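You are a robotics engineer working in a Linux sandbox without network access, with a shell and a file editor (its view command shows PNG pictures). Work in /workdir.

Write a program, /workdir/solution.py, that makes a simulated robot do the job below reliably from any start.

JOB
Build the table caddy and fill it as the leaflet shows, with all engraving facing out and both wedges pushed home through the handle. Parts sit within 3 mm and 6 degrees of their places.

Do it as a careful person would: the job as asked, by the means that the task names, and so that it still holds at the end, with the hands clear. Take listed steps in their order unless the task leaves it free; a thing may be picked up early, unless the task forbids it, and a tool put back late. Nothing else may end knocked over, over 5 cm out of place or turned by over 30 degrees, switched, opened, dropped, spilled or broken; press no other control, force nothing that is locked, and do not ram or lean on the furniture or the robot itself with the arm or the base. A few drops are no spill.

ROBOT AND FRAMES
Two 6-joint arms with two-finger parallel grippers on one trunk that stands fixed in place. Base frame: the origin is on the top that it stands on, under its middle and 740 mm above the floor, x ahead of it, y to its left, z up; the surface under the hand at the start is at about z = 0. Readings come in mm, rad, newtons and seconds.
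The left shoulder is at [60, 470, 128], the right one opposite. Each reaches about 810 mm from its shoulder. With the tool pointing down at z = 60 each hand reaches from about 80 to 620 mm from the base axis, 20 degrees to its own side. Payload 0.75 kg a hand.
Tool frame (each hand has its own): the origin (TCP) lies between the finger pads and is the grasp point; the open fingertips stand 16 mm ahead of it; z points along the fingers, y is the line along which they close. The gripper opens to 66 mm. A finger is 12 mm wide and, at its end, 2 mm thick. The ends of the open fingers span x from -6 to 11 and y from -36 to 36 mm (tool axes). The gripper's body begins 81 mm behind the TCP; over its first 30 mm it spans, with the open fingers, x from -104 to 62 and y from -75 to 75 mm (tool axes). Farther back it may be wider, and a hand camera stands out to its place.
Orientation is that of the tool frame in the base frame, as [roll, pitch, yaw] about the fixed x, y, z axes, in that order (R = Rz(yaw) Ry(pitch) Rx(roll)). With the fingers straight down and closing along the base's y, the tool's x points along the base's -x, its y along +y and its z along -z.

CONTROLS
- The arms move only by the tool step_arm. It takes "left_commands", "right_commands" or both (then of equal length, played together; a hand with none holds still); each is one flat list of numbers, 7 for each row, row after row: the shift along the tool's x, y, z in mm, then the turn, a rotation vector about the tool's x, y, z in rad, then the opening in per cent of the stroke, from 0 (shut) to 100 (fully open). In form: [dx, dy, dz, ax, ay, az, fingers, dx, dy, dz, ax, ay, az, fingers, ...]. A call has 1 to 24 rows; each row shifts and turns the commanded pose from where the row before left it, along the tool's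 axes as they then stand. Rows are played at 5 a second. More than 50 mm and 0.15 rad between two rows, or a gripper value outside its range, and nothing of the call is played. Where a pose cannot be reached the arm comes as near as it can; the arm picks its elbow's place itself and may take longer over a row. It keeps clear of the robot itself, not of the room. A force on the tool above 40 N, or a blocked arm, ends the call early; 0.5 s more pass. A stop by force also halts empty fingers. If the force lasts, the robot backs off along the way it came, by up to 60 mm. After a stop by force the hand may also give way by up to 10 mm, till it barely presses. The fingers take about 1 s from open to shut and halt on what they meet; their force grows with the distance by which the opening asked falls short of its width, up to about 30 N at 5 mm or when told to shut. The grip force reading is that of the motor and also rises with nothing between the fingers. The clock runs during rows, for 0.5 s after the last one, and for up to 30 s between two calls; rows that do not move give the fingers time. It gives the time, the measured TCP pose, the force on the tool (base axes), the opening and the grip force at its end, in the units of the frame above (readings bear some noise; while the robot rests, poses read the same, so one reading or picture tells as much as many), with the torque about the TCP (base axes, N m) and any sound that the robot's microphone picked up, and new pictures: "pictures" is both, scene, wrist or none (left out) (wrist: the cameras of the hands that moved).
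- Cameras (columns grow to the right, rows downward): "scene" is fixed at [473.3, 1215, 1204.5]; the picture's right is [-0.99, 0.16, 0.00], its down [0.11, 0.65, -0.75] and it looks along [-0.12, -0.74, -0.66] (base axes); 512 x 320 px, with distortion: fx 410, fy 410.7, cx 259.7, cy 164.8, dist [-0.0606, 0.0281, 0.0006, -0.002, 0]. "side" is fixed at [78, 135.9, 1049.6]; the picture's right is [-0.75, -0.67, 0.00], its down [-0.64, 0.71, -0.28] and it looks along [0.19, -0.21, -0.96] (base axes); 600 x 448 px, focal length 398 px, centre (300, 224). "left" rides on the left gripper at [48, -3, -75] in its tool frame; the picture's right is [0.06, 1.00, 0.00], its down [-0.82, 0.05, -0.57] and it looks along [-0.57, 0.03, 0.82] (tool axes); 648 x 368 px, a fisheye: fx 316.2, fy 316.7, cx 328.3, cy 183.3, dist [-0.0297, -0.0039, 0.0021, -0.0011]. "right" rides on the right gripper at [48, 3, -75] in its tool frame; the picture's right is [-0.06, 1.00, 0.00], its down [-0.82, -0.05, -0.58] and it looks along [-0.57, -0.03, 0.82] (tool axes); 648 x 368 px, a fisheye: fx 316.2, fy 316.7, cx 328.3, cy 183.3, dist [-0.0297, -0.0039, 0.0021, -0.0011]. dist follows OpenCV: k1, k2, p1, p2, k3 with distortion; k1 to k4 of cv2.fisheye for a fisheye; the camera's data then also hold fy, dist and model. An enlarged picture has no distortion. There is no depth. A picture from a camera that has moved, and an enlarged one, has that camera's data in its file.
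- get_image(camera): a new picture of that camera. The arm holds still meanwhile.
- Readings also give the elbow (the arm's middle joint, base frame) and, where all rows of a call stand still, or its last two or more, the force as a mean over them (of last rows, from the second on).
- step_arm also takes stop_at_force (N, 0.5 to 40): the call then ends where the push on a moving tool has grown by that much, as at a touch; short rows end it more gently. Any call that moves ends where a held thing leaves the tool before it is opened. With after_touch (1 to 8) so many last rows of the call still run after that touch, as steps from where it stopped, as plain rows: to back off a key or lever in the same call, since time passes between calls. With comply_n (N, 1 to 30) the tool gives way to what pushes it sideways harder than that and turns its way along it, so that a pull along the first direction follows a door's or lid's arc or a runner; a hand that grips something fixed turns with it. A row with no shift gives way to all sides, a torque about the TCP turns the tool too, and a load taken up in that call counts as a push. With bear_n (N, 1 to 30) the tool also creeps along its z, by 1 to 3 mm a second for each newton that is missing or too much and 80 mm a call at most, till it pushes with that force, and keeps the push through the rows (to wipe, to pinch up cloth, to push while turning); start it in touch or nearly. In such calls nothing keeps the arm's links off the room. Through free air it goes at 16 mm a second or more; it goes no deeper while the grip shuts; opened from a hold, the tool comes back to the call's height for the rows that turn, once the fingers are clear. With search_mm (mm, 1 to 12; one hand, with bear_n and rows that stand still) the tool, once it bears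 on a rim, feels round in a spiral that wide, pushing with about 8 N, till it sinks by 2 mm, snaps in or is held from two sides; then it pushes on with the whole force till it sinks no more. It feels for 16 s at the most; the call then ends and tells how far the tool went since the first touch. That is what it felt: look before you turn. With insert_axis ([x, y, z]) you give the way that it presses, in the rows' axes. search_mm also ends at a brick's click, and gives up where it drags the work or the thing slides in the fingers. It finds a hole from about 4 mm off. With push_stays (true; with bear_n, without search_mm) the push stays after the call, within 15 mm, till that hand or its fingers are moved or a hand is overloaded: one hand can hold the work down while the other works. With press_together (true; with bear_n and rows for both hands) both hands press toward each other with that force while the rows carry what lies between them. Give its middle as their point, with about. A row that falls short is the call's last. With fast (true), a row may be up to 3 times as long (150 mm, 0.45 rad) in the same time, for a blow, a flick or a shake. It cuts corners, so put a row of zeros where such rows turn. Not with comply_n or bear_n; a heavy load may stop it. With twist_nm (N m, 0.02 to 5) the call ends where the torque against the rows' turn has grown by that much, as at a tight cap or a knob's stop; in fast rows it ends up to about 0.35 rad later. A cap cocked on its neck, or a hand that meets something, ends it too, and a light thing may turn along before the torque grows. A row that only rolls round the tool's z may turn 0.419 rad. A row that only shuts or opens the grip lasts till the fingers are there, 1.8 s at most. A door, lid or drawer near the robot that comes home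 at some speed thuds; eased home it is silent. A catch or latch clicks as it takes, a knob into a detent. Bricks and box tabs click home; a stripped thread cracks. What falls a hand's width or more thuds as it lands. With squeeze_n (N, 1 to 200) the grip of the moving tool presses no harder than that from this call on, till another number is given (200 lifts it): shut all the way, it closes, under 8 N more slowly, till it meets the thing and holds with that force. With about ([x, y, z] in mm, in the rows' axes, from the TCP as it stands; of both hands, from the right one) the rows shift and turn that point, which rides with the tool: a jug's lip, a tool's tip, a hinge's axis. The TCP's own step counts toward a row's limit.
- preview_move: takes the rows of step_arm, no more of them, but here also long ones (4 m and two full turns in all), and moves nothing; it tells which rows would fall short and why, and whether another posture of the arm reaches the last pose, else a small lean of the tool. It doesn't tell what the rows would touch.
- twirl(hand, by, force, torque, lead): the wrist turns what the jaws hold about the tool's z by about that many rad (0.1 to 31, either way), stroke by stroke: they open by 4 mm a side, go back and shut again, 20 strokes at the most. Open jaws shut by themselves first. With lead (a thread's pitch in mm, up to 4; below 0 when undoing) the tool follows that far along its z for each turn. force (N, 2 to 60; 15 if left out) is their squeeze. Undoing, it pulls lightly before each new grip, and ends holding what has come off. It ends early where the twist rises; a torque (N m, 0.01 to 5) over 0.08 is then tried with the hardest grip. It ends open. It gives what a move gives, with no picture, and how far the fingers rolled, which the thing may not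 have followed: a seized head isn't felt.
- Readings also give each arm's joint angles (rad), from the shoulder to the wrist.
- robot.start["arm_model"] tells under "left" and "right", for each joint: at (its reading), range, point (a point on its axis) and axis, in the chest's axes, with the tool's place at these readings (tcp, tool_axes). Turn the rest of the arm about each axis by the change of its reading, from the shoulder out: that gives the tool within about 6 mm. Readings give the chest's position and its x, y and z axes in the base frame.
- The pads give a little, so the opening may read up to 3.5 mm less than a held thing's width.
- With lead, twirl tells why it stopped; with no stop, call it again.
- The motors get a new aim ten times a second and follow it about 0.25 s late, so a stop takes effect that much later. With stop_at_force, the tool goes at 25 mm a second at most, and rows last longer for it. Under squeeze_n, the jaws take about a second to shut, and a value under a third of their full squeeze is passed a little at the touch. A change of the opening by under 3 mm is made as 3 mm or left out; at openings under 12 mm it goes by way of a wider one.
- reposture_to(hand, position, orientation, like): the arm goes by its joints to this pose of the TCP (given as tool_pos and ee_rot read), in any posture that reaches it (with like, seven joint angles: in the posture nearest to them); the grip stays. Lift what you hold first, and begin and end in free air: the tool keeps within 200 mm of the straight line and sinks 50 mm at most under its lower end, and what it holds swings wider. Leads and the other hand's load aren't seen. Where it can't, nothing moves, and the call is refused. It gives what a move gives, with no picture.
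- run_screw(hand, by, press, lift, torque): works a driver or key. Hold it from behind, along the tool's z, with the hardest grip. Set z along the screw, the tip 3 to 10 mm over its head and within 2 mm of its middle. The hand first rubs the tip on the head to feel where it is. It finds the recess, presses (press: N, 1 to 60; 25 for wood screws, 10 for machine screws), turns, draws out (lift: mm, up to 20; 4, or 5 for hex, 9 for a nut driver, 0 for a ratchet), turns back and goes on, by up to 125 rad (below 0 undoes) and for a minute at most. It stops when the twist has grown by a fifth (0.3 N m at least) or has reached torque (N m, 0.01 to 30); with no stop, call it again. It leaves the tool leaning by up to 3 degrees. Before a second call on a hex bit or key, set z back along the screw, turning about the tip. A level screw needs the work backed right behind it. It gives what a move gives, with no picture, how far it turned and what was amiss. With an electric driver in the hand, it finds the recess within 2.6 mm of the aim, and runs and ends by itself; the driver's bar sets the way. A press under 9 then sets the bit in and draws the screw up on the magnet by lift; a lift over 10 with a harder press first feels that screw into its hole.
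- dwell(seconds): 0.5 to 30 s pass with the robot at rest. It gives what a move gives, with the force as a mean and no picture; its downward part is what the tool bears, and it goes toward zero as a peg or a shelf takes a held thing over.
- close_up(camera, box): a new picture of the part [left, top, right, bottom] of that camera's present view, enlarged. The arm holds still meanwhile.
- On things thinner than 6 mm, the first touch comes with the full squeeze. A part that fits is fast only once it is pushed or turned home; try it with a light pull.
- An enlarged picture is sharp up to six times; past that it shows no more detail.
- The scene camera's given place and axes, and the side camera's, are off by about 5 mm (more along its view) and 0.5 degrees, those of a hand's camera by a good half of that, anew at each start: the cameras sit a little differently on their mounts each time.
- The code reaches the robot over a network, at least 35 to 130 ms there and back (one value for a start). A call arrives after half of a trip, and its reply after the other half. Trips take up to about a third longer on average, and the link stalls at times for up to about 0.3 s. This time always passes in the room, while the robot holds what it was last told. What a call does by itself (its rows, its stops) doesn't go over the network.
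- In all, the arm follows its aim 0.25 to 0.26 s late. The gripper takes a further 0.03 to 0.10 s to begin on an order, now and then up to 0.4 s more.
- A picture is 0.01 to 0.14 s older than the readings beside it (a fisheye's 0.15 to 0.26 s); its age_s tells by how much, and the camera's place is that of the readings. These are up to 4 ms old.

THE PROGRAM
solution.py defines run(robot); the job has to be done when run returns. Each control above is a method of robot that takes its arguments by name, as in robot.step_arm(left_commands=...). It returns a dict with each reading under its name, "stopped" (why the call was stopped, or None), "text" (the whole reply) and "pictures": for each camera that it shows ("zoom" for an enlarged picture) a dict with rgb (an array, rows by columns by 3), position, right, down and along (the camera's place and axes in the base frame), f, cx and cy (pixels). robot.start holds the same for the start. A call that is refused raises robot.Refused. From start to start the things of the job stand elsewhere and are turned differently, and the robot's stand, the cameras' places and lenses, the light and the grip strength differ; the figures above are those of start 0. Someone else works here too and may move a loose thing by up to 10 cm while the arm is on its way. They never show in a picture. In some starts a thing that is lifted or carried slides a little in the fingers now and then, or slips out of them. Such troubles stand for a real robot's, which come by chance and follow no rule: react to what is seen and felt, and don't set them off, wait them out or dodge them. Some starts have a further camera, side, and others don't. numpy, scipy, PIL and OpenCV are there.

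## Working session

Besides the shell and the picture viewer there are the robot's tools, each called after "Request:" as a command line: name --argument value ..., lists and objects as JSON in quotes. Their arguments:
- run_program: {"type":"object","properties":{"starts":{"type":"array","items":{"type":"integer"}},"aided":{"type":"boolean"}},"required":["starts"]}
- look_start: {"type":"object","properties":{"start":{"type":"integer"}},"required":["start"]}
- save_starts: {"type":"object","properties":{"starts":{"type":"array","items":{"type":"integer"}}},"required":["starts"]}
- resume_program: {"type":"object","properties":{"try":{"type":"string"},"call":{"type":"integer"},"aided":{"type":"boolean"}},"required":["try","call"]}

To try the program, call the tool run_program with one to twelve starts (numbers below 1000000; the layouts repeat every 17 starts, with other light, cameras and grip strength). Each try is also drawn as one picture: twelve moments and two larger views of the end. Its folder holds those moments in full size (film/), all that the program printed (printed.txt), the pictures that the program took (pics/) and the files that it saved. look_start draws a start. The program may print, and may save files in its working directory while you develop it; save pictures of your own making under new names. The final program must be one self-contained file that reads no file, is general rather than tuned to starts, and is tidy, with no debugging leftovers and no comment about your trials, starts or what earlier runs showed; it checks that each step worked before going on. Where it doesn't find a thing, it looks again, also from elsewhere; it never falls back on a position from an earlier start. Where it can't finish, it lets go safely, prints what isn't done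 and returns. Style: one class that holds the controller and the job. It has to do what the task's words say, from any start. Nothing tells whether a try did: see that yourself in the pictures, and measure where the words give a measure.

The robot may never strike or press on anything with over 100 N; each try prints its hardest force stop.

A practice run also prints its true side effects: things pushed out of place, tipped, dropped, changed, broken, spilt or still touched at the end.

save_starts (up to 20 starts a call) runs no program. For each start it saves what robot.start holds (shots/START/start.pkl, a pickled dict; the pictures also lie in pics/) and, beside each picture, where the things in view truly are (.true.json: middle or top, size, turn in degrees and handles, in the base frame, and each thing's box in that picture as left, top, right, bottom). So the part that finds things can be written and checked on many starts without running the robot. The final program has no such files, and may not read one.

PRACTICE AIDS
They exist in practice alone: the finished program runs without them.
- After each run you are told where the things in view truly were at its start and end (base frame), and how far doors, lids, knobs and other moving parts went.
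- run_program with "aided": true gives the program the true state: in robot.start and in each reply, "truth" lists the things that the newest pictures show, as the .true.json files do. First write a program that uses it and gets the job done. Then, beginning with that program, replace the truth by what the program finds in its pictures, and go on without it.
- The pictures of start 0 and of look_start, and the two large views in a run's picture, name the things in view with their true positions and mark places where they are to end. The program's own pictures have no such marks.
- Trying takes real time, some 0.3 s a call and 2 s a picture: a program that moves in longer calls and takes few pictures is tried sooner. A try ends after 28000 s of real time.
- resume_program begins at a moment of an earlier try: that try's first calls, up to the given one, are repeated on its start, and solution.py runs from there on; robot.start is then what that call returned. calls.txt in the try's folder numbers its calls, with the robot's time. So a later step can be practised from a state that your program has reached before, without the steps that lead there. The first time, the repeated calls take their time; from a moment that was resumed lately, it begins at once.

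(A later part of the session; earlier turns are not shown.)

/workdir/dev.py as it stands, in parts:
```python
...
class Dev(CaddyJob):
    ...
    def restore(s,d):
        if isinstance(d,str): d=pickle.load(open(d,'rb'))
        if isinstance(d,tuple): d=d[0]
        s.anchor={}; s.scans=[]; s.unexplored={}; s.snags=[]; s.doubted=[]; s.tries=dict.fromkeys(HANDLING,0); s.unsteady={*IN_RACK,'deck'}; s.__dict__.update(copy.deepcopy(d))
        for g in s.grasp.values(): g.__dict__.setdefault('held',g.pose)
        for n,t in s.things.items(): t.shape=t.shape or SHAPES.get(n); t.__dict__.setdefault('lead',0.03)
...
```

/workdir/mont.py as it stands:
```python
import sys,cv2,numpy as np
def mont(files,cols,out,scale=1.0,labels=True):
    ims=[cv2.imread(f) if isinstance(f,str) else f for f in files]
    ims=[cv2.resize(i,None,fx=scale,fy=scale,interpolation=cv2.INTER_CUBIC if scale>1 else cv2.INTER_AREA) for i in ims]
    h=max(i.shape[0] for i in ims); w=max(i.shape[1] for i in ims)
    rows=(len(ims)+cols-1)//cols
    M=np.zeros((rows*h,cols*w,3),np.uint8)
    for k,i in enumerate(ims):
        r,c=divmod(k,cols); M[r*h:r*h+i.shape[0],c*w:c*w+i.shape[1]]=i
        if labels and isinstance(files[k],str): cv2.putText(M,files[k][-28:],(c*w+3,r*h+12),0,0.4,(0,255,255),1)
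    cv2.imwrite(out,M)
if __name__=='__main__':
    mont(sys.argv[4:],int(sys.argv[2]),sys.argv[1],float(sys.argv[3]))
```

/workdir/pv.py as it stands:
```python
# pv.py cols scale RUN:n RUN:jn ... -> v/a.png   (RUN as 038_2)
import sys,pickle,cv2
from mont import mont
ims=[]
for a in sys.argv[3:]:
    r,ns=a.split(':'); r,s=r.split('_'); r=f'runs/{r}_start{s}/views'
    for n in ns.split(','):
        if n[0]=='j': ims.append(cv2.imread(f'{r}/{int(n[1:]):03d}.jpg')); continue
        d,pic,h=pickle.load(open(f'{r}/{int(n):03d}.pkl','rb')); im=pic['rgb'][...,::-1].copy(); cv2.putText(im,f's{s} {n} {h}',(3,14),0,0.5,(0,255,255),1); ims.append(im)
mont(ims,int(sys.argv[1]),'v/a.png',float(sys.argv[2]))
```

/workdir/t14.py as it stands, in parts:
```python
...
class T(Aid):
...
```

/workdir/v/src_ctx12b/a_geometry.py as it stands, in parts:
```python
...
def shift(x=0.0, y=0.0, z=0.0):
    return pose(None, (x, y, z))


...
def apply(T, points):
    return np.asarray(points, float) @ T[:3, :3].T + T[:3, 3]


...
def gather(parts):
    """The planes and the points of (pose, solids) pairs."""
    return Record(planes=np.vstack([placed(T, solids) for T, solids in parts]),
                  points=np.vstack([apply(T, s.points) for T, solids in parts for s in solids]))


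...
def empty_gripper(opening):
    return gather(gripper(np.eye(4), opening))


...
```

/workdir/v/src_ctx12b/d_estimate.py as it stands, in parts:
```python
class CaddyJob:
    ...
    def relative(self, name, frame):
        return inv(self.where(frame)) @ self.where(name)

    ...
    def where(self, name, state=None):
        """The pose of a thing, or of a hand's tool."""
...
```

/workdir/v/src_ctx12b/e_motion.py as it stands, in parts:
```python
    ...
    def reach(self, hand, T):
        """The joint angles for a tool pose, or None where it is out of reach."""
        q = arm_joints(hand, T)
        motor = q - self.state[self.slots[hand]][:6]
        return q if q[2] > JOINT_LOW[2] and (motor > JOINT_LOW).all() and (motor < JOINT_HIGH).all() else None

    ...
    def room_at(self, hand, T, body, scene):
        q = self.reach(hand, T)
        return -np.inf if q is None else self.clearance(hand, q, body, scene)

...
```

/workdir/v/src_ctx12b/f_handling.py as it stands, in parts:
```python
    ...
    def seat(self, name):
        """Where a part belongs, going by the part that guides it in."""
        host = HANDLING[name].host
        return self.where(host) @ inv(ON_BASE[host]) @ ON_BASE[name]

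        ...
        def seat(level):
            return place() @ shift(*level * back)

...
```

View /workdir/v/a.png

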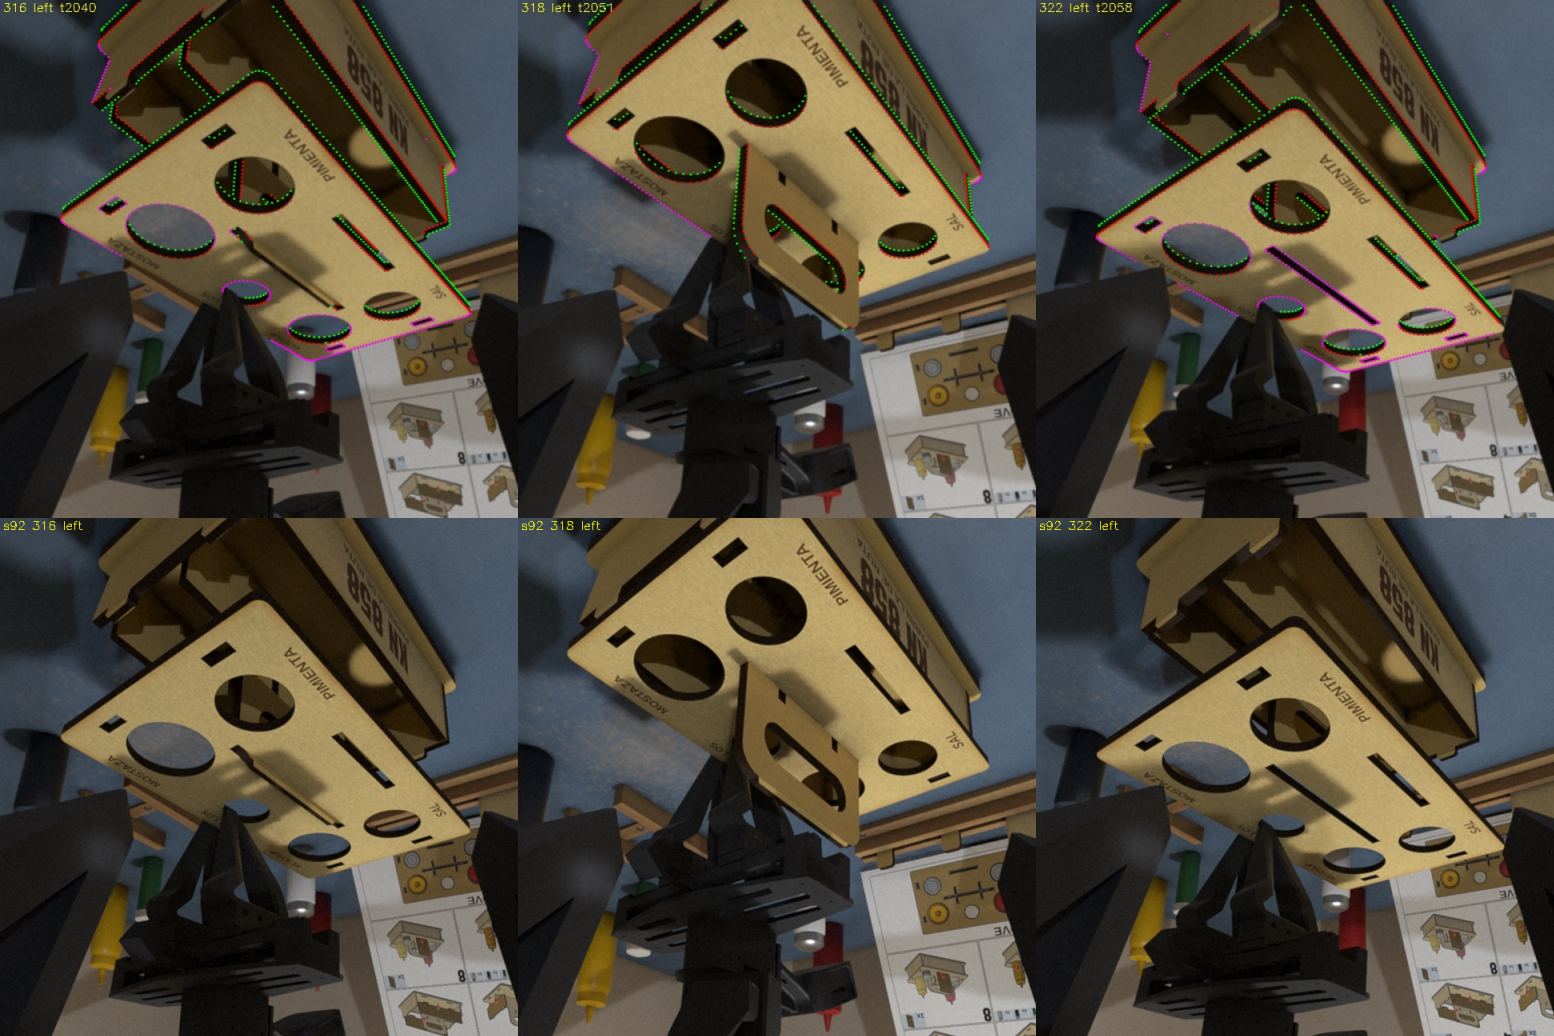

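```bash
cd /workdir && sed -n 60,114p src/b_shapes.py; grep -nE "NOTE|MARK|HOME|vs place|ENTER|SINK|ORIENT" runs/055_start92/log.txt | cut -c1-200 | grep -E "end wall|long wall" | head -90
```

```text
def plate_cuts(shape, eye, points, margin):
    """Which sight lines meet a plate before their point, and which meet it behind."""
    rays = points - eye
    limits = np.array([np.r_[shape.low - 2, -shape.thick / 2], np.r_[shape.high + 2, shape.thick / 2]])
    cuts = (limits[:, None] - eye) / np.where(np.abs(rays) < 1e-9, 1e-9, rays)
    enter, leave = np.maximum(cuts.min(0).max(1), 0), cuts.max(0).min(1)
    where = np.linspace(enter, leave, 6)
    met = (enter < leave) & (inside(shape, eye[:2] + where[..., None] * rays[:, :2]) > -margin)
    return (met & (where < 0.998)).any(0), (met & (where >= 0.998)).any(0)


FACE_ON_RIM, FACE_ON_GROUND, RIM_ON_GROUND, BODY, CAP = range(5)


def plate_edges(shape, eye):
    """The edges that the eye sees: points, tangents, outward directions and kinds."""
    P, N = shape.points, shape.normals
    tangents = np.cross((0, 0, 1), N)
    up = np.array([0, 0, np.copysign(1, eye[2])])
    face, back = P + up * shape.thick / 2, P - up * shape.thick / 2
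    rim = ((eye - P) * N).sum(1) > 0
    if abs(eye[2]) < 0.1 * np.linalg.norm(eye - shape.middle):
        probe = P[:, None, :2] + unit(eye - P)[:, None, :2] * np.arange(3, 150, 6)[:, None]
        rim &= (inside(shape, probe) < 0).all(1) & ((unit(eye - P) * N).sum(1) > 0.3)
        outward = np.repeat([up, -up], rim.sum(), 0)
        return (np.vstack([face[rim], back[rim]]), np.vstack([tangents[rim]] * 2), outward,
                np.full(len(outward), RIM_ON_GROUND))
    share = (face[:, 2] - eye[2]) / (back[:, 2] - eye[2])
    clear = rim & (inside(shape, eye[:2] + share[:, None] * (back - eye)[:, :2]) < -0.8)
    return (np.vstack([face, back[clear]]), np.vstack([tangents, tangents[clear]]), np.vstack([N, N[clear]]),
            np.r_[np.where(clear, FACE_ON_RIM, FACE_ON_GROUND), np.full(clear.sum(), RIM_ON_GROUND)])


BOARD = [p for k, (x, y) in enumerate(((101, 61), (-101, 61), (-101, -61), (101, -61)))
         for p in arc(x, y, 5, 90 * k, 90 * k + 90)]
BASE = plate(BOARD, [slot(x, y, 24.5, 5.85) for x in (-55, 55) for y in (-56, 0, 56)]
             + [slot(x, y, 5.85, 18.5) for x in (-96, 96) for y in (-35, 35)], thick=BASE_THICK)
DECK = plate(BOARD, [slot(x, y, 6.1, 14.6) for x in (-96, 96) for y in (-35, 35)]
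             + [slot(0, 0, 100.7, 6.25), slot(0, -47, 56.5, 6.7), hole(0, 37, 29)]
             + [hole(x, y, d) for x in (-66, 66) for y, d in ((-28, 36.3), (28.5, 44.3))])
HANDLE = plate(mirrored(tab(55, 24, 0, -8) + [(92.45, 0), (92.45, WALL), (49.9, WALL)] + arc(35.9, 109, 14, 0, 90)
                        + [(35.9, 125)]),
               [arc(24.5, 95.8, 11.5, -90, 90, 9) + arc(-24.5, 95.8, 11.5, 90, 270, 9)]
               + [slot(x, 61.6, 6.1, 13.6) for x in (-24, 24)],
               [(-92.45, 92.45, -8, WALL), (-50, 50, WALL, 125)], (-5.5, 122.5))
LONG_WALL = plate(mirrored(tab(55, 24, 0, -8) + [(92.45, 0), (92.45, WALL)]), sharp=(-5.5, 999))
END_WALL = plate(mirrored(tab(35, 18, 0, -8) + [(58.9, 0), (58.9, WALL)] + tab(35, 14, WALL, 6)),
                 sharp=(-5.5, 53.5))
PLAQUE = plate(mirrored([(27.5, 0)] + arc(22.5, 107, 5, 0, 90)), sharp=(2.5, 999))
SHEET = plate(slot(0, 0, 420, 282), thick=1.0)
ON_LEAFLET = shift(-48.2, 0, 132.5) @ turn("z", -90) @ turn("x", 70)
WEDGE = plate([(-16, 0), (20, 0), (20, 11.5), (0, 13), (0, 32), (-16, 32)], boxes=[(-16, 0, 0, 32), (0, 20, 0, 13)])


353:[591] NOTE DROP first end wall 1.0 [330.  11.  39.  89.   0. -91.]
398:[643] ORIENT first end wall 89 0.89 diff 0.136 kept
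405:[646] ORIENT first end wall 90 1.0 diff 0.144 kept
411:[649] ORIENT first end wall 91 0.97 diff 0.134 kept
474:[747] ENTER first end wall 8 -6.5 True [-0.1  0.1 -5.1 -1.4  0.6  4.3] F [2.6, -5.2, 0.7]
481:[754] SINK first end wall 0 True [ 0.6 -0.3  0.3  0.4 -0.3  0.6] F [-2.1, 3.1, 6.2] base [ 216.   12. -180.]
486:[765] first end wall vs place [-0.7 -0.3  0.1  0.1  0.2  0.1]
487:[765] HOME first end wall
508:[807] NOTE DROP second end wall 0.29 [291. 205.  89.  95.   5. -90.]
542:[845] ORIENT second end wall 121 0.94 diff 0.039 kept
548:[851] ORIENT second end wall 122 0.97 diff -0.618 TURNED
556:[853] ORIENT second end wall 123 0.95 diff -0.018 kept
645:[1003] ENTER second end wall 8 -6.5 True [-0.3 -0.6 -3.6 -0.  -0.1  5.7] F [0.2, 1.1, 0.4]
651:[1008] SINK second end wall 0 True [-0.1  2.1  0.1  0.2  2.1  0.1] F [-1.5, 8.8, 6.5] base [ 215.   13. -179.]
656:[1025] second end wall vs place [-2.  -0.  -0.1  0.1  0.1 -0. ]
657:[1025] HOME second end wall
679:[1069] NOTE DROP near long wall 0.73 [ 254.  100.   93.   91.   -3. -165.]
712:[1112] ORIENT near long wall 156 1.0 diff 0.164 kept
719:[1116] ORIENT near long wall 157 0.89 diff 0.08 kept
727:[1119] ORIENT near long wall 158 0.83 diff 0.043 kept
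817:[1269] ENTER near long wall 50.0 3.5 True [ -4.6  -0.3  -3.5  -4.4  -0.2 -10.7] F [2.2, -1.1, 0.7]
820:[1273] SINK near long wall 44.0 True [-4.1 -1.1 -2.6 -4.1 -0.3 -3.4] F [-3.0, 2.6, 0.0] base [ 215.   13. -179.]
825:[1279] SINK near long wall 16 True [-3.  -2.9 -0.4 -3.  -2.2 -0.8] F [0.5, -1.7, 1.8] base [ 215.   13. -179.]
852:[1302] ENTER near long wall 8 0 False [-0.5 -0.4 -1.8 -0.5 -0.7 -1.3] F [-1.2, 4.3, 9.3]
872:[1318] ENTER near long wall 8 0 False [-1.1 -2.4 -0.2 -1.1 -2.   0.5] F [-1.9, 4.7, 13.0]
891:[1337] ENTER near long wall 8 2 False [ 0.  -7.   2.3 -0.4 -0.2 -1. ] F [2.8, 0.5, 7.0]
920:[1360] ENTER near long wall 8 0 True [-0.4  0.5 -5.7 -0.3  0.3 -5.5] F [0.8, 1.1, 1.4]
924:[1362] SINK near long wall 0 True [-0.3 -1.1 -0.6 -0.2 -1.5 -0.1] F [1.8, -3.0, 8.2] base [ 207.   17. -175.]
929:[1375] near long wall vs place [ 0.5 -0.5 -1.2  1.4  0.2  0.2]
930:[1375] HOME near long wall
952:[1424] NOTE DROP far long wall 0.74 [238. -26. 144.  88.  -3.  -5.]
990:[1471] ORIENT far long wall 229 0.66 diff 0.034 kept
998:[1474] ORIENT far long wall 230 0.7 diff 0.055 kept
1006:[1479] ORIENT far long wall 231 0.99 diff 0.165 kept
1062:[1592] ENTER far long wall 50.0 -3.5 True [-2.7  0.9 -7.  -2.9  0.9  1.1] F [0.9, -1.8, 2.3]
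1065:[1596] SINK far long wall 44.0 True [-5.4 -0.  -2.  -5.3 -0.3 -1.2] F [0.0, 2.1, 1.3] base [ 206.   17. -175.]
1069:[1602] SINK far long wall 16 True [-2.7 -1.4 -0.9 -2.7 -1.5  0.1] F [0.8, -0.7, 2.0] base [ 205.   17. -175.]
1082:[1615] ENTER far long wall 8 0 False [-0.2  0.5 -1.4 -0.2  0.7 -1.5] F [-1.9, 6.8, 5.0]
1099:[1627] ENTER far long wall 8 0 False [-0.6  0.5 -1.3 -0.6  0.6 -1.3] F [-1.7, 6.2, 4.2]
1114:[1646] ENTER far long wall 8 -2 False [-0.5 -0.3 -1.4 -0.8  2.3  3.4] F [6.2, -3.8, 6.7]
1161:[1692] ENTER far long wall 8 0 True [-0.3  0.4 -4.1 -0.3  0.5 -4. ] F [1.0, 0.8, 1.6]
1165:[1694] SINK far long wall 0 True [-0.3  0.1 -0.4 -0.3  0.2 -0.4] F [3.1, -5.3, 8.9] base [ 204.   19. -176.]
1170:[1724] far long wall vs place [-0.3 -0.6 -0.2 -0.1 -0.   0. ]
1171:[1724] HOME far long wall
```

```bash
cd /workdir && python3 pv.py 3 0.8 055_92:277,278,280,294,305,307
```

```text
(no output)
```

View /workdir/v/a.png

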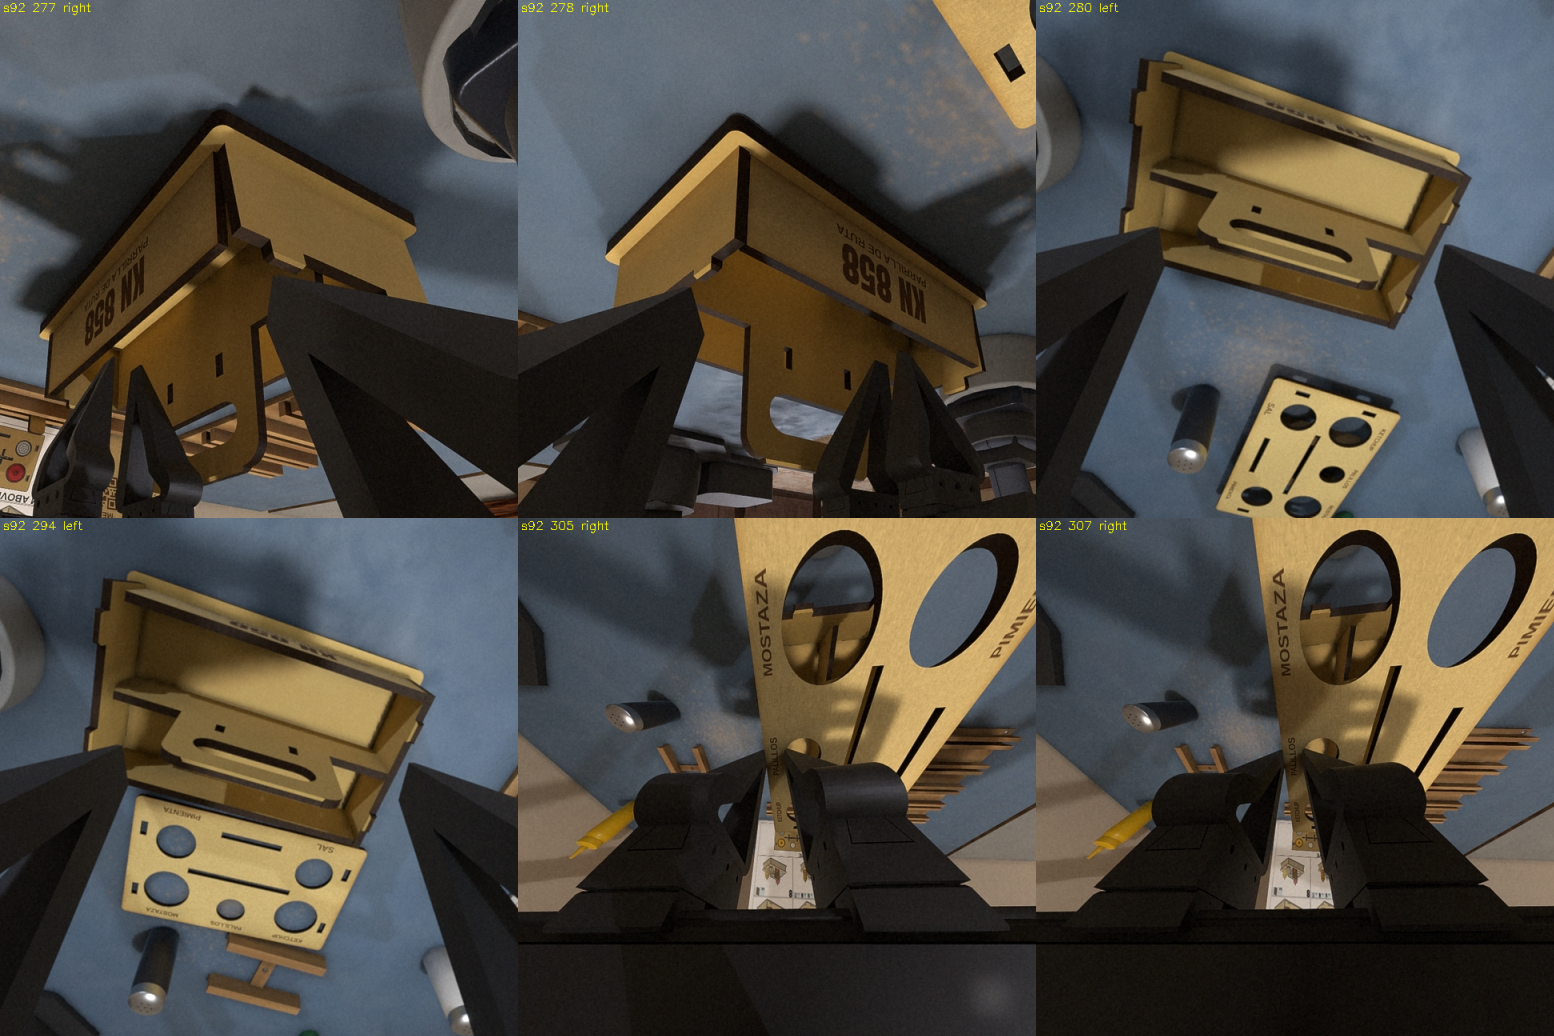

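```bash
cd /workdir && sed -n 244,268p src/d_estimate.py; grep -nE "NOTE|CHECK|HOME|vs place|approach" runs/055_start89/log.txt | cut -c1-170 | tail -42; cat t21.py; cat t23.py
```

```text
    def match(self, view, names, rough=False):
        """Takes in what a picture shows of some things. Gives how well it shows them, and notes those missing."""
        names = [name for name in dict.fromkeys(names) if name in self.things]
        fit = self.fit(view, names, rough)
        for name in sorted(fit.share, key=lambda name: (self.things[name].parent not in (None, *HANDS), -fit.count[name])):
            if fit.share.get(name, 1) < 0.78 and fit.count[name] > 25:
                before = self.cov.copy()
                self.unsettle(name)
                again = self.fit(view, names, True)
                if again.share.get(name, 0) > max(fit.share[name] + 0.12, 0.6) and again.found > fit.found:
                    fit, rough = again, True
                else:
                    self.cov = before
        self.missing = {name for name, share in fit.share.items() if share < 0.45 and fit.count[name] > 60}
        while min(fit.share.values(), default=1) < 0.55:
            names.remove(min(fit.share, key=fit.share.get))
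            fit = self.fit(view, names, rough)
        self.state, self.cov, self.missing = fit.state, fit.cov, self.missing - set(fit.share)
        return fit.share

    def outline(self, *names):
        """Points all round some things."""
        return np.vstack([apply(self.where(name), s.points) for name in names for s in SHAPES[name].solids])

910:[1162] CHECK near long wall 0 True [412.1 304.3  38.3] n [-1.    0.01 -0.01]
917:[1164] CHECK near long wall -35 True [413.5 304.1  36.7] n [-1.    0.01 -0.01]
920:[1169] CHECK base 0 True [232.3  11.    5.8] n [ 0. -0.  1.]
924:[1169] approach left near long wall [413. 305.  54.] z [ 0.01 -0.07 -1.  ] y [-1.    0.01 -0.01]
1010:[1288] near long wall vs place [ 0.2 -0.6 -0.2  0.5  0.  -0. ]
1011:[1288] HOME near long wall
1017:[1298] CHECK far long wall 30 True [358.3 242.8  37.8] n [-1.    0.01 -0.  ]
1020:[1303] CHECK base 0 True [232.   11.9   5.8] n [ 0. -0.  1.]
1023:[1303] approach left far long wall [358. 243.  55.] z [ 0.  0. -1.] y [ 1.   -0.01  0.  ]
1033:[1326] NOTE DROP far long wall 1.0 [226. -39.  76.  91.   1.  -7.]
1034:[1326] NOTE dropped | RuntimeError step set_in set_in travel play
1043:[1336] CHECK far long wall 30 True [222.9 -44.   43.1] n [-0.24 -0.97 -0.06]
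1057:[1347] far long wall vs place [-0.1 11.5 -0.8  3.2 -6.4  5.2]
1058:[1347] NOTE not home far long wall
1062:[1359] CHECK base 0 True [232.   11.8   5.8] n [ 0. -0.  1.]
1064:[1359] approach left far long wall [220. -44.  61.] z [-0.06  0.08 -1.  ] y [0.24 0.97 0.06]
1068:[1364] NOTE the far long wall isn't where it was | RuntimeError step seize seize close_on approach approach look
1075:[1371] CHECK far long wall 30 True [220.8 -43.2  44.4] n [-0.23 -0.97 -0.06]
1084:[1381] far long wall vs place [-1.8 12.8 -1.2  3.  -6.2  6.4]
1085:[1381] NOTE not home far long wall
1088:[1391] CHECK base 0 True [232.   11.5   5.8] n [ 0. -0.  1.]
1090:[1391] approach left far long wall [219. -44.  62.] z [-0.05  0.07 -1.  ] y [-0.23 -0.97 -0.06]
1094:[1400] NOTE the far long wall isn't where it was | RuntimeError step seize seize close_on approach approach look
1101:[1412] CHECK far long wall 30 True [220.3 -42.7  45.5] n [-0.23 -0.97 -0.06]
1110:[1424] far long wall vs place [-2.3 13.9 -1.6  2.9 -6.3  6.3]
1111:[1424] NOTE not home far long wall
1114:[1435] CHECK base 0 True [232.1  11.7   5.7] n [ 0. -0.  1.]
1116:[1435] approach left far long wall [218. -43.  63.] z [-0.06  0.07 -1.  ] y [0.24 0.97 0.06]
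1120:[1440] NOTE the far long wall isn't where it was | RuntimeError step seize seize close_on approach approach look
1127:[1448] CHECK far long wall 30 True [220.4 -42.3  46.1] n [-0.24 -0.97 -0.06]
1137:[1461] far long wall vs place [-2.7 14.6 -1.9  2.9 -6.5  6. ]
1138:[1461] NOTE not home far long wall
1142:[1472] CHECK base 0 True [232.   11.7   5.7] n [ 0. -0.  1.]
1144:[1472] approach left far long wall [218. -43.  63.] z [-0.06  0.07 -1.  ] y [-0.24 -0.97 -0.06]
1148:[1480] NOTE the far long wall isn't where it was | RuntimeError step seize seize close_on approach approach look
1155:[1492] CHECK far long wall 30 True [220.  -41.9  46.8] n [-0.24 -0.97 -0.06]
1165:[1507] far long wall vs place [-2.8 15.2 -2.3  2.9 -6.5  6. ]
1166:[1507] NOTE not home far long wall
1170:[1518] CHECK base 0 True [232.   11.9   5.7] n [ 0. -0.  1.]
1172:[1518] approach left far long wall [218. -42.  64.] z [-0.06  0.07 -1.  ] y [0.24 0.97 0.06]
1176:[1523] NOTE the far long wall isn't where it was | RuntimeError step seize seize close_on approach approach look
1178:[1523] NOTE FAILED far long wall the far long wall isn't where it was
from t14 import *
import io
cases=[('047_start71',342),('051_start71',438),('051_start71',453),('047_start79',264),('047_start74',872),('047_start76',6586),('047_start71',1978),('044_start43',1450),('047_start76',2222)]
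names=['first end wall']*4+['second wedge','plaque','mustard','pepper','toothpicks']
class U(T):
    def put_aside(s,n): raise RuntimeError('ASIDE '+n)
    def pick(s,hand,name,g,twin):
        A=s.where(name)@g.pose; raise RuntimeError(f'grasp {hand} w {g.width} brush {g.brush} cost {g.cost:.1f} at {apply(A,[PAD,0,TIP]).round()} z {A[:3,2]}')
for (r,c),name in zip(cases,names):
    for tries in (0,1):
        j=U.__new__(U); j.restore(f'runs/{r}/mark_trouble{c}.pkl'); j.robot=None; j.logf=io.StringIO(); j.tries[name]=tries; p=apply(j.where(name),SHAPES[name].middle).round(); t=time.process_time()
        try: j.rescue(name,j.free_spots(name)[0] if name in CONDIMENTS else j.seat(name))
        except RuntimeError as e: print(r,c,name,p,tries,e,[l[6:110] for l in j.logf.getvalue().split('\n') if 'DRAG' in l],f'{time.process_time()-t:.1f}s')
from t14 import *
import io
LE=(0,15,-15,30,-30,45,-45)
r,c,name=sys.argv[1],sys.argv[2],sys.argv[3]
j=T.__new__(T); j.restore(f'runs/{r}/mark_trouble{c}.pkl'); j.robot=None; j.logf=io.StringIO()
G=edge_pinches([(x,25) for x in (-54,-20,0,20,54)],WALL,room=10,leans=LE)
here=j.where(name); rows=[]
parts={n:gather([(j.where(n),t.shape.solids)]) for n,t in j.things.items() if t.shape and n!=name}; parts['table']=gather(TABLE); parts['stand']=gather(STAND)
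for g in G:
    A=here@g.pose
    if A[2,2]>0: continue
    for hand in HANDS:
        res=[]
        for tag,w,way in [('at',g.opening,A),('up38',g.opening,shift(z=38)@A),('up19',g.opening,shift(z=19)@A),('back',STROKE,A@shift(z=-g.clear-25))]:
            if j.reach(hand,way) is None: res.append((-99,tag,'reach')); continue
            res+=[(round(float(j.room_at(hand,way,empty_gripper(w),s)),1),tag,n) for n,s in parts.items()]
        res.sort(); rows.append((res[0][0],hand,apply(A,[PAD,0,TIP]).round(),A[:3,2],A[:3,0],res[:3]))
for r in sorted(rows,key=lambda r:-r[0])[:14]: print(*r)
```

```bash
cd /workdir && for f in runs/04[3-9]*/log.txt runs/05*/log.txt; do grep -nE "isn't where it was" $f | cut -d: -f1 | while read n; do echo "$f $(sed -n ${n}p $f | cut -c1-60) => $(tail -n +$n $f | grep -m2 CHECK | cut -c1-45 | tr '\n' ' ')"; done; done | head -50; cat t14.py
```

```text
runs/045_start37/log.txt [1276] NOTE the pepper isn't where it was | step fetch pick  => [1280] CHECK pepper 0 True [ 420.8 -236.7   4 [1286] CHECK base 0 True [220.8   8.7   5.3]  
runs/045_start37/log.txt [1300] NOTE the pepper isn't where it was | step fetch pick  => [1305] CHECK pepper 0 True [ 420.9 -237.    4 [1311] CHECK base 0 True [220.7   8.4   5.3]  
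runs/045_start37/log.txt [1327] NOTE the pepper isn't where it was | step fetch pick  => [1333] CHECK pepper 0 True [ 420.9 -236.8   4 [1339] CHECK base 0 True [220.9   8.4   5.2]  
runs/045_start41/log.txt [226] NOTE the base isn't where it was | slide_base slide_ba => [230] CHECK base 0 False [191.2  25.1   5.3]  [233] CHECK base 40 False [191.2  25.1   5.3] 
runs/046_start48/log.txt [175] NOTE the base isn't where it was | slide_base slide_ba => [180] CHECK base 0 False [201.5 -34.2   5.1]  [183] CHECK base 40 False [201.5 -34.2   5.1] 
runs/047_start74/log.txt [5615] NOTE the ketchup isn't where it was | step rescue res => [5620] CHECK ketchup 0 True [482.5 -89.9  34. [5775] CHECK ketchup 0 True [ 440.3 -501.     
runs/047_start76/log.txt [683] NOTE the first end wall isn't where it was | step resc => [762] CHECK first end wall 35 True [ 218.9 -4 [776] CHECK first end wall 0 True [ 220.8 -44 
runs/047_start81/log.txt [1067] NOTE the near long wall isn't where it was | step res => [1144] CHECK near long wall 35 True [202.4 -9 [1148] CHECK near long wall 0 True [202.6 -97 
runs/055_start85/log.txt [1117] NOTE the far long wall isn't where it was | RuntimeEr => [1121] CHECK far long wall 30 True [225.7 -34 [1147] CHECK base 0 True [227.5  14.3   5.1]  
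runs/055_start87/log.txt [1177] NOTE the near long wall isn't where it was | RuntimeE => [1246] CHECK near long wall 35 True [ 338.8 - [1250] CHECK near long wall 0 True [ 339.1 -4 
runs/055_start89/log.txt [176] NOTE the base isn't where it was | RuntimeError slide_ => [179] CHECK base 0 False [201.1  40.9   5.3]  [183] CHECK base 40 False [201.1  40.9   5.3] 
runs/055_start89/log.txt [1364] NOTE the far long wall isn't where it was | RuntimeEr => [1371] CHECK far long wall 30 True [220.8 -43 [1391] CHECK base 0 True [232.   11.5   5.8]  
runs/055_start89/log.txt [1400] NOTE the far long wall isn't where it was | RuntimeEr => [1412] CHECK far long wall 30 True [220.3 -42 [1435] CHECK base 0 True [232.1  11.7   5.7]  
runs/055_start89/log.txt [1440] NOTE the far long wall isn't where it was | RuntimeEr => [1448] CHECK far long wall 30 True [220.4 -42 [1472] CHECK base 0 True [232.   11.7   5.7]  
runs/055_start89/log.txt [1480] NOTE the far long wall isn't where it was | RuntimeEr => [1492] CHECK far long wall 30 True [220.  -41 [1518] CHECK base 0 True [232.   11.9   5.7]  
runs/055_start89/log.txt [1523] NOTE the far long wall isn't where it was | RuntimeEr => 
runs/055_start89/log.txt [1523] NOTE FAILED far long wall the far long wall isn't whe => 
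runs/055_start90/log.txt [1038] NOTE the near long wall isn't where it was | RuntimeE => [1041] CHECK near long wall 30 True [325.  20 [1045] CHECK base 0 True [213.4  14.8   5.2]  
# offline: rescue planning in saved states with "no room"
from aid import *
import glob,re
class T(Aid):
    def pick(s,hand,name,grasp,twin):
        s.put(name,inv(grasp.held),np.zeros(6),hand); s.grasp[hand]=grasp; s.reply[hand+'_opening']=grasp.width
    def travel(s,*a,**k): pass
    def look(s,*a,**k): return {}
    def watch(s,*a,**k): return False
    def seize(s,hand,name,grasp,twin): s.pick(hand,name,grasp,twin)
    def let_go(s,h): s.reply[h+'_opening']=66
    def park(s,h): pass
    def approach(s,hand,name,g): s.log('PRESS',hand,name,apply(s.where(name)@g.pose,[PAD,0,TIP]).round(),'z',(s.where(name)@g.pose)[:3,2],'y',(s.where(name)@g.pose)[:3,1])
    def play(s,*a,**k): pass
def states(pat):
    for f in sorted(glob.glob(f'runs/{pat}/log.txt')):
        L=open(f).read().split('\n'); seen=set()
        for k,l in enumerate(L):
            m=re.search(r'NOTE no room to \w+ the (.*?) \|',l)
            if m and m[1] not in seen:
                seen.add(m[1]); yield f.replace('log.txt','mark_'+L[k+1].split()[2]+'.pkl'),m[1]
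if __name__=='__main__':
  for f,name in states(sys.argv[1]):
    if len(sys.argv)>2 and sys.argv[2] not in name: continue
    j=T.__new__(T); j.restore(f); j.robot=None; j.logf=sys.stdout
    print('==',f,name,apply(j.where(name),SHAPES[name].middle).round(),j.where(name)[:3,2])
    try: j.rescue(name,j.free_spots(name)[0] if name in CONDIMENTS else j.seat(name))
    except RuntimeError as e: print('ERR',e)
```

```bash
cd /workdir && cat > t24.py <<'EOF'
from t14 import *
import io
r,c,name=sys.argv[1],sys.argv[2],sys.argv[3]
j=T.__new__(T); j.restore(f'runs/{r}/mark_{c}.pkl'); j.robot=None; j.logf=io.StringIO()
here=j.seat(name); rows=[]; hand=HANDLING[name].hand
parts={n:gather([(j.where(n),t.shape.solids)]) for n,t in j.things.items() if t.shape and n!=name}; parts['table']=gather(TABLE); parts['stand']=gather(STAND)
for n in ORDER[:5]: print(n,deg(gap(ON_BASE[n],j.relative(n,'base'))).round(1))
for g in HANDLING[name].grasps:
    A=here@g.pose
    res=[]; rise=25+HANDLING[name].gates[0].level; o=min(g.width+10,g.opening)
    for tag,w,way in [('at',o,A),('up',o,shift(z=rise)@A),('half',o,shift(z=rise/2)@A),('back',o,A@shift(z=-g.clear-25))]:
        if j.reach(hand,way) is None: res.append((-99,tag,'reach')); continue
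        res+=[(round(float(j.room_at(hand,way,empty_gripper(w),s)),1),tag,n) for n,s in parts.items()]
    res.sort(); rows.append((res[0][0],hand,apply(A,[PAD,0,TIP]).round(),A[:3,2],A[:3,0],res[:3]))
for r in sorted(rows,key=lambda r:-r[0])[:6]: print(*r)
EOF
python3 t24.py 055_start87 trouble735 "far long wall"; python3 t24.py 055_start87 near_long_wall "far long wall"; sed -n 983,1044p runs/055_start87/log.txt | cut -c1-230 | head -70
```

```text
handle [-0.4 -0.2 -0.3 -3.9  0.  -0. ]
first end wall [-0.   1.5 -0.2 -1.4  0.1  0.2]
second end wall [ 0.4  0.1 -0.2  0.2  0.1  0.1]
near long wall [-0.5 -0.5 -0.6  0.6 -0.  -0.1]
far long wall [ 43.4  74.7 -72.6  18.  -19.8   6.7]
-3.6 left [233. -35.  48.] [-0.  0. -1.] [ 1.    0.02 -0.  ] [(-3.6, 'at', 'handle'), (7.7, 'half', 'handle'), (8.7, 'back', 'handle')]
-3.6 left [233. -35.  48.] [-0.  0. -1.] [-1.   -0.02  0.  ] [(-3.6, 'at', 'handle'), (7.7, 'half', 'handle'), (8.7, 'back', 'handle')]
-3.6 left [233. -35.  48.] [ 0.17  0.01 -0.99] [0.99 0.02 0.17] [(-3.6, 'at', 'handle'), (7.1, 'half', 'handle'), (7.2, 'back', 'handle')]
-3.6 left [233. -35.  48.] [ 0.17  0.01 -0.99] [-0.99 -0.02 -0.17] [(-3.6, 'at', 'handle'), (7.1, 'half', 'handle'), (7.2, 'back', 'handle')]
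-3.6 left [233. -35.  48.] [-0.18 -0.   -0.98] [ 0.98  0.02 -0.18] [(-3.6, 'at', 'handle'), (7.1, 'half', 'handle'), (7.2, 'back', 'handle')]
-3.6 left [233. -35.  48.] [-0.18 -0.   -0.98] [-0.98 -0.02  0.18] [(-3.6, 'at', 'handle'), (7.1, 'half', 'handle'), (7.2, 'back', 'handle')]
handle [-0.2 -0.4  0.1 -0.  -0.   0. ]
first end wall [-0.1 -0.1 -0.1  0.1  0.1  0. ]
second end wall [ 0.3 -0.3 -0.   0.5  0.2  0.1]
near long wall [ 0.3 -0.3 -0.7  0.6 -0.   0. ]
far long wall [ 126.     4.8 -271.7    2.4  -91.9    2.7]
5.3 left [234. -35.  48.] [-0.  0. -1.] [ 1.    0.02 -0.  ] [(5.3, 'at', 'handle'), (16.4, 'half', 'handle'), (16.5, 'back', 'handle')]
5.3 left [234. -35.  48.] [-0.  0. -1.] [-1.   -0.02  0.  ] [(5.3, 'at', 'handle'), (16.4, 'half', 'handle'), (16.5, 'back', 'handle')]
0.1 left [234. -35.  48.] [ 0.17  0.01 -0.99] [0.98 0.02 0.17] [(0.1, 'at', 'handle'), (16.0, 'half', 'handle'), (16.5, 'back', 'handle')]
0.1 left [234. -35.  48.] [ 0.17  0.01 -0.99] [-0.98 -0.02 -0.17] [(0.1, 'at', 'handle'), (16.0, 'half', 'handle'), (16.5, 'back', 'handle')]
0.0 left [234. -35.  48.] [-0.18 -0.   -0.98] [ 0.98  0.02 -0.18] [(0.0, 'at', 'handle'), (15.9, 'half', 'handle'), (16.4, 'back', 'handle')]
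0.0 left [234. -35.  48.] [-0.18 -0.   -0.98] [-0.98 -0.02  0.18] [(0.0, 'at', 'handle'), (15.9, 'half', 'handle'), (16.4, 'back', 'handle')]
[1528] realign left 1.4 False
[1535] realign left 6.4 False
[1542] watch left [-105, 32, 350, 0] True got -106 32 340
[1542]    truth engraved caddy wall [271.0, 37.0, 85.0] -19.0 111
[1542]    truth engraved caddy wall [230.0, 79.0, 31.0] -178.0 90
[1542] fit 205 left rough {'base': (0.85, 216), 'deck': (0.75, 690), 'handle': (0.05, 191), 'first end wall': (0.51, 75), 'second end wall': (0.93, 101), 'near long wall': (0.93, 143), 'plaque': (1.0, 117)} 0.46s
[1542] fit 205 left rough {'base': (0.84, 217), 'deck': (0.88, 694), 'handle': (0.05, 191), 'first end wall': (0.49, 75), 'second end wall': (0.93, 101), 'near long wall': (0.94, 143), 'plaque': (1.0, 117)} 0.35s
[1542] fit 205 left rough {'base': (0.84, 220), 'deck': (0.88, 685), 'handle': (0.64, 195), 'first end wall': (0.49, 75), 'second end wall': (0.93, 100), 'near long wall': (0.94, 143), 'plaque': (1.0, 117)} 0.28s
[1542] fit 205 left rough {'base': (0.84, 220), 'deck': (0.89, 686), 'handle': (0.64, 195), 'first end wall': (0.9, 73), 'second end wall': (0.93, 100), 'near long wall': (0.94, 143), 'plaque': (1.0, 117)} 0.33s
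[1542] scan 205 (array([222.4 ,  18.44]), 'left', -35)
[1548] watch left [-35, 32, 350, 0] True got -35 32 339
[1548]    truth engraved caddy wall [271.0, 37.0, 85.0] -19.0 111
[1548]    truth engraved caddy wall [230.0, 79.0, 31.0] -178.0 90
[1548] fit 206 left rough {'base': (0.86, 366), 'deck': (0.68, 214), 'handle': (0.81, 186), 'first end wall': (0.51, 94), 'second end wall': (0.94, 121), 'near long wall': (0.89, 156), 'first wedge': (0.33, 25), 'second wedge': (0
[1548] fit 206 left rough {'base': (0.86, 365), 'deck': (0.82, 207), 'handle': (0.81, 186), 'first end wall': (0.47, 89), 'second end wall': (0.93, 120), 'near long wall': (0.89, 155), 'first wedge': (0.39, 25), 'second wedge': (0
[1548] fit 206 left rough {'base': (0.86, 365), 'deck': (0.81, 208), 'handle': (0.81, 186), 'first end wall': (0.51, 94), 'second end wall': (0.94, 120), 'near long wall': (0.89, 155), 'first wedge': (0.31, 25), 'second wedge': (0
[1548] fit 206 left rough {'base': (0.86, 366), 'deck': (0.82, 208), 'handle': (0.81, 186), 'first end wall': (0.55, 102), 'second end wall': (0.94, 120), 'near long wall': (0.89, 153), 'first wedge': (0.43, 25), 'second wedge': (
[1548] fit 206 left rough {'base': (0.86, 367), 'deck': (0.81, 208), 'handle': (0.81, 186), 'first end wall': (0.51, 94), 'second end wall': (0.94, 120), 'near long wall': (0.89, 154), 'second wedge': (0.36, 25), 'plaque': (0.85, 
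[1548] fit 206 left rough {'base': (0.86, 366), 'deck': (0.81, 209), 'handle': (0.81, 186), 'first end wall': (0.52, 96), 'second end wall': (0.94, 120), 'near long wall': (0.89, 156), 'plaque': (0.82, 121)} 0.33s
[1548] fit 206 left rough {'base': (0.86, 366), 'deck': (0.81, 208), 'handle': (0.81, 186), 'second end wall': (0.94, 120), 'near long wall': (0.89, 155), 'plaque': (0.83, 121)} 0.22s
[1548] scan 206 (array([222.4 ,  18.44]), 'left', 35)
[1558] watch right [37, 32, 350, 0] True got 37 32 345
[1558]    truth engraved caddy wall [271.0, 37.0, 85.0] -19.0 111
[1558]    truth engraved caddy wall [230.0, 79.0, 31.0] -178.0 90
[1558] fit 207 right rough {'base': (0.89, 346), 'deck': (0.88, 486), 'handle': (0.98, 171), 'first end wall': (0.56, 98), 'second end wall': (0.93, 125), 'near long wall': (0.35, 124), 'plaque': (0.62, 158)} 0.43s
[1558] fit 207 right rough {'base': (0.89, 346), 'deck': (0.87, 485), 'handle': (0.98, 171), 'first end wall': (0.58, 98), 'second end wall': (0.93, 125), 'near long wall': (0.37, 124), 'plaque': (0.64, 158)} 0.35s
[1558] fit 207 right rough {'base': (0.88, 346), 'deck': (0.88, 486), 'handle': (0.98, 171), 'first end wall': (0.67, 98), 'second end wall': (0.93, 125), 'near long wall': (0.36, 124), 'plaque': (0.63, 158)} 0.36s
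[1558] fit 207 right rough {'base': (0.89, 345), 'deck': (0.88, 486), 'handle': (0.98, 171), 'first end wall': (0.65, 97), 'second end wall': (0.93, 125), 'near long wall': (0.34, 124), 'plaque': (0.63, 158)} 0.37s
[1558] fit 207 right rough {'base': (0.88, 346), 'deck': (0.88, 486), 'handle': (0.98, 171), 'first end wall': (0.63, 98), 'second end wall': (0.93, 125), 'plaque': (0.64, 158)} 0.33s
[1558] scan 207 (array([222.4 ,  18.44]), 'right', -35)
[1565] watch right [107, 32, 350, 0] True got 107 32 344
[1565]    truth engraved caddy wall [271.0, 37.0, 85.0] -19.0 111
[1565]    truth engraved caddy wall [230.0, 79.0, 31.0] -178.0 90
[1565] fit 208 right rough {'base': (0.94, 248), 'handle': (0.94, 130), 'first end wall': (0.9, 68), 'second end wall': (0.84, 95), 'near long wall': (0.29, 28), 'second wedge': (0.93, 23), 'plaque': (0.88, 58)} 0.34s
[1565] fit 208 right rough {'base': (0.94, 248), 'handle': (0.94, 130), 'first end wall': (0.88, 68), 'second end wall': (0.86, 93), 'near long wall': (0.65, 30), 'second wedge': (0.93, 23), 'plaque': (0.89, 58)} 0.27s
[1565] fit 208 right rough {'base': (0.94, 248), 'handle': (0.94, 130), 'first end wall': (0.88, 68), 'second end wall': (0.85, 95), 'second wedge': (0.93, 23), 'plaque': (0.89, 58)} 0.23s
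[1565] scan 208 (array([222.4 ,  18.44]), 'right', 35)
[1565] FALLEN far long wall 0.51 [271.  35.  85.] n [-0.29 -0.89 -0.35] x [ 0.94 -0.33  0.04] 4 3.4s
[1578] watch left [-29, 42, 285, 0] True got -29 42 280
[1578] fit 209 left rough {'far long wall': (0.91, 192)} 0.21s
[1578] fit 209 left rough {'far long wall': (0.87, 148)} 0.08s
[1578] ORIENT far long wall 209 0.82 diff 0.02 kept
[1578] fit 209 left rough {'far long wall': (0.91, 192), 'base': (0.87, 187), 'handle': (0.98, 156), 'first end wall': (0.97, 77), 'near long wall': (0.91, 110), 'second wedge': (0.67, 24), 'plaque': (0.81, 136)} 0.30s
[1578] INK far long wall 209 0.0
[1578] CHECK far long wall 35 True [272.5  34.7  85.2] n [-0.29 -0.89 -0.35]
[1581] watch left [-64, 42, 285, 0] True got -64 42 278
[1581] fit 210 left rough {'far long wall': (0.98, 155)} 0.22s
[1581] fit 210 left rough {'far long wall': (0.86, 120)} 0.08s
[1581] ORIENT far long wall 210 0.95 diff 0.123 kept
[1581] fit 210 left rough {'far long wall': (0.98, 155), 'base': (1.0, 146), 'handle': (1.0, 115), 'first end wall': (0.85, 74), 'second end wall': (1.0, 50), 'near long wall': (0.93, 145), 'second wedge': (1.0, 24)} 0.31s
[1581] INK far long wall 210 0.0
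[1581] CHECK far long wall 0 True [272.   34.6  84.8] n [-0.28 -0.89 -0.35]
[1585] watch left [-99, 42, 285, 0] True got -99 43 279
[1585] fit 211 left rough {'far long wall': (0.99, 164)} 0.22s
[1585] fit 211 left rough {'far long wall': (0.92, 129)} 0.08s
[1585] ORIENT far long wall 211 0.98 diff 0.082 kept
[1585] fit 211 left rough {'far long wall': (0.99, 163), 'base': (0.99, 197), 'handle': (0.99, 88), 'first end wall': (0.87, 71), 'second end wall': (0.99, 64), 'near long wall': (0.94, 146)} 0.23s
[1585] INK far long wall 211 0.0
[1585] CHECK far long wall -35 True [272.1  34.2  84.6] n [-0.28 -0.89 -0.35]
[1589] watch left [-69, 18, 285, 0] True got -68 15 307
[1589] fit 212 left rough {'base': (0.86, 132), 'handle': (1.0, 98), 'first end wall': (0.88, 100), 'second end wall': (0.97, 96), 'far long wall': (0.94, 149), 'near long wall': (0.9, 145)} 0.38s
[1589] CHECK base 0 True [231.7  21.1   5.4] n [ 0. -0.  1.]
```

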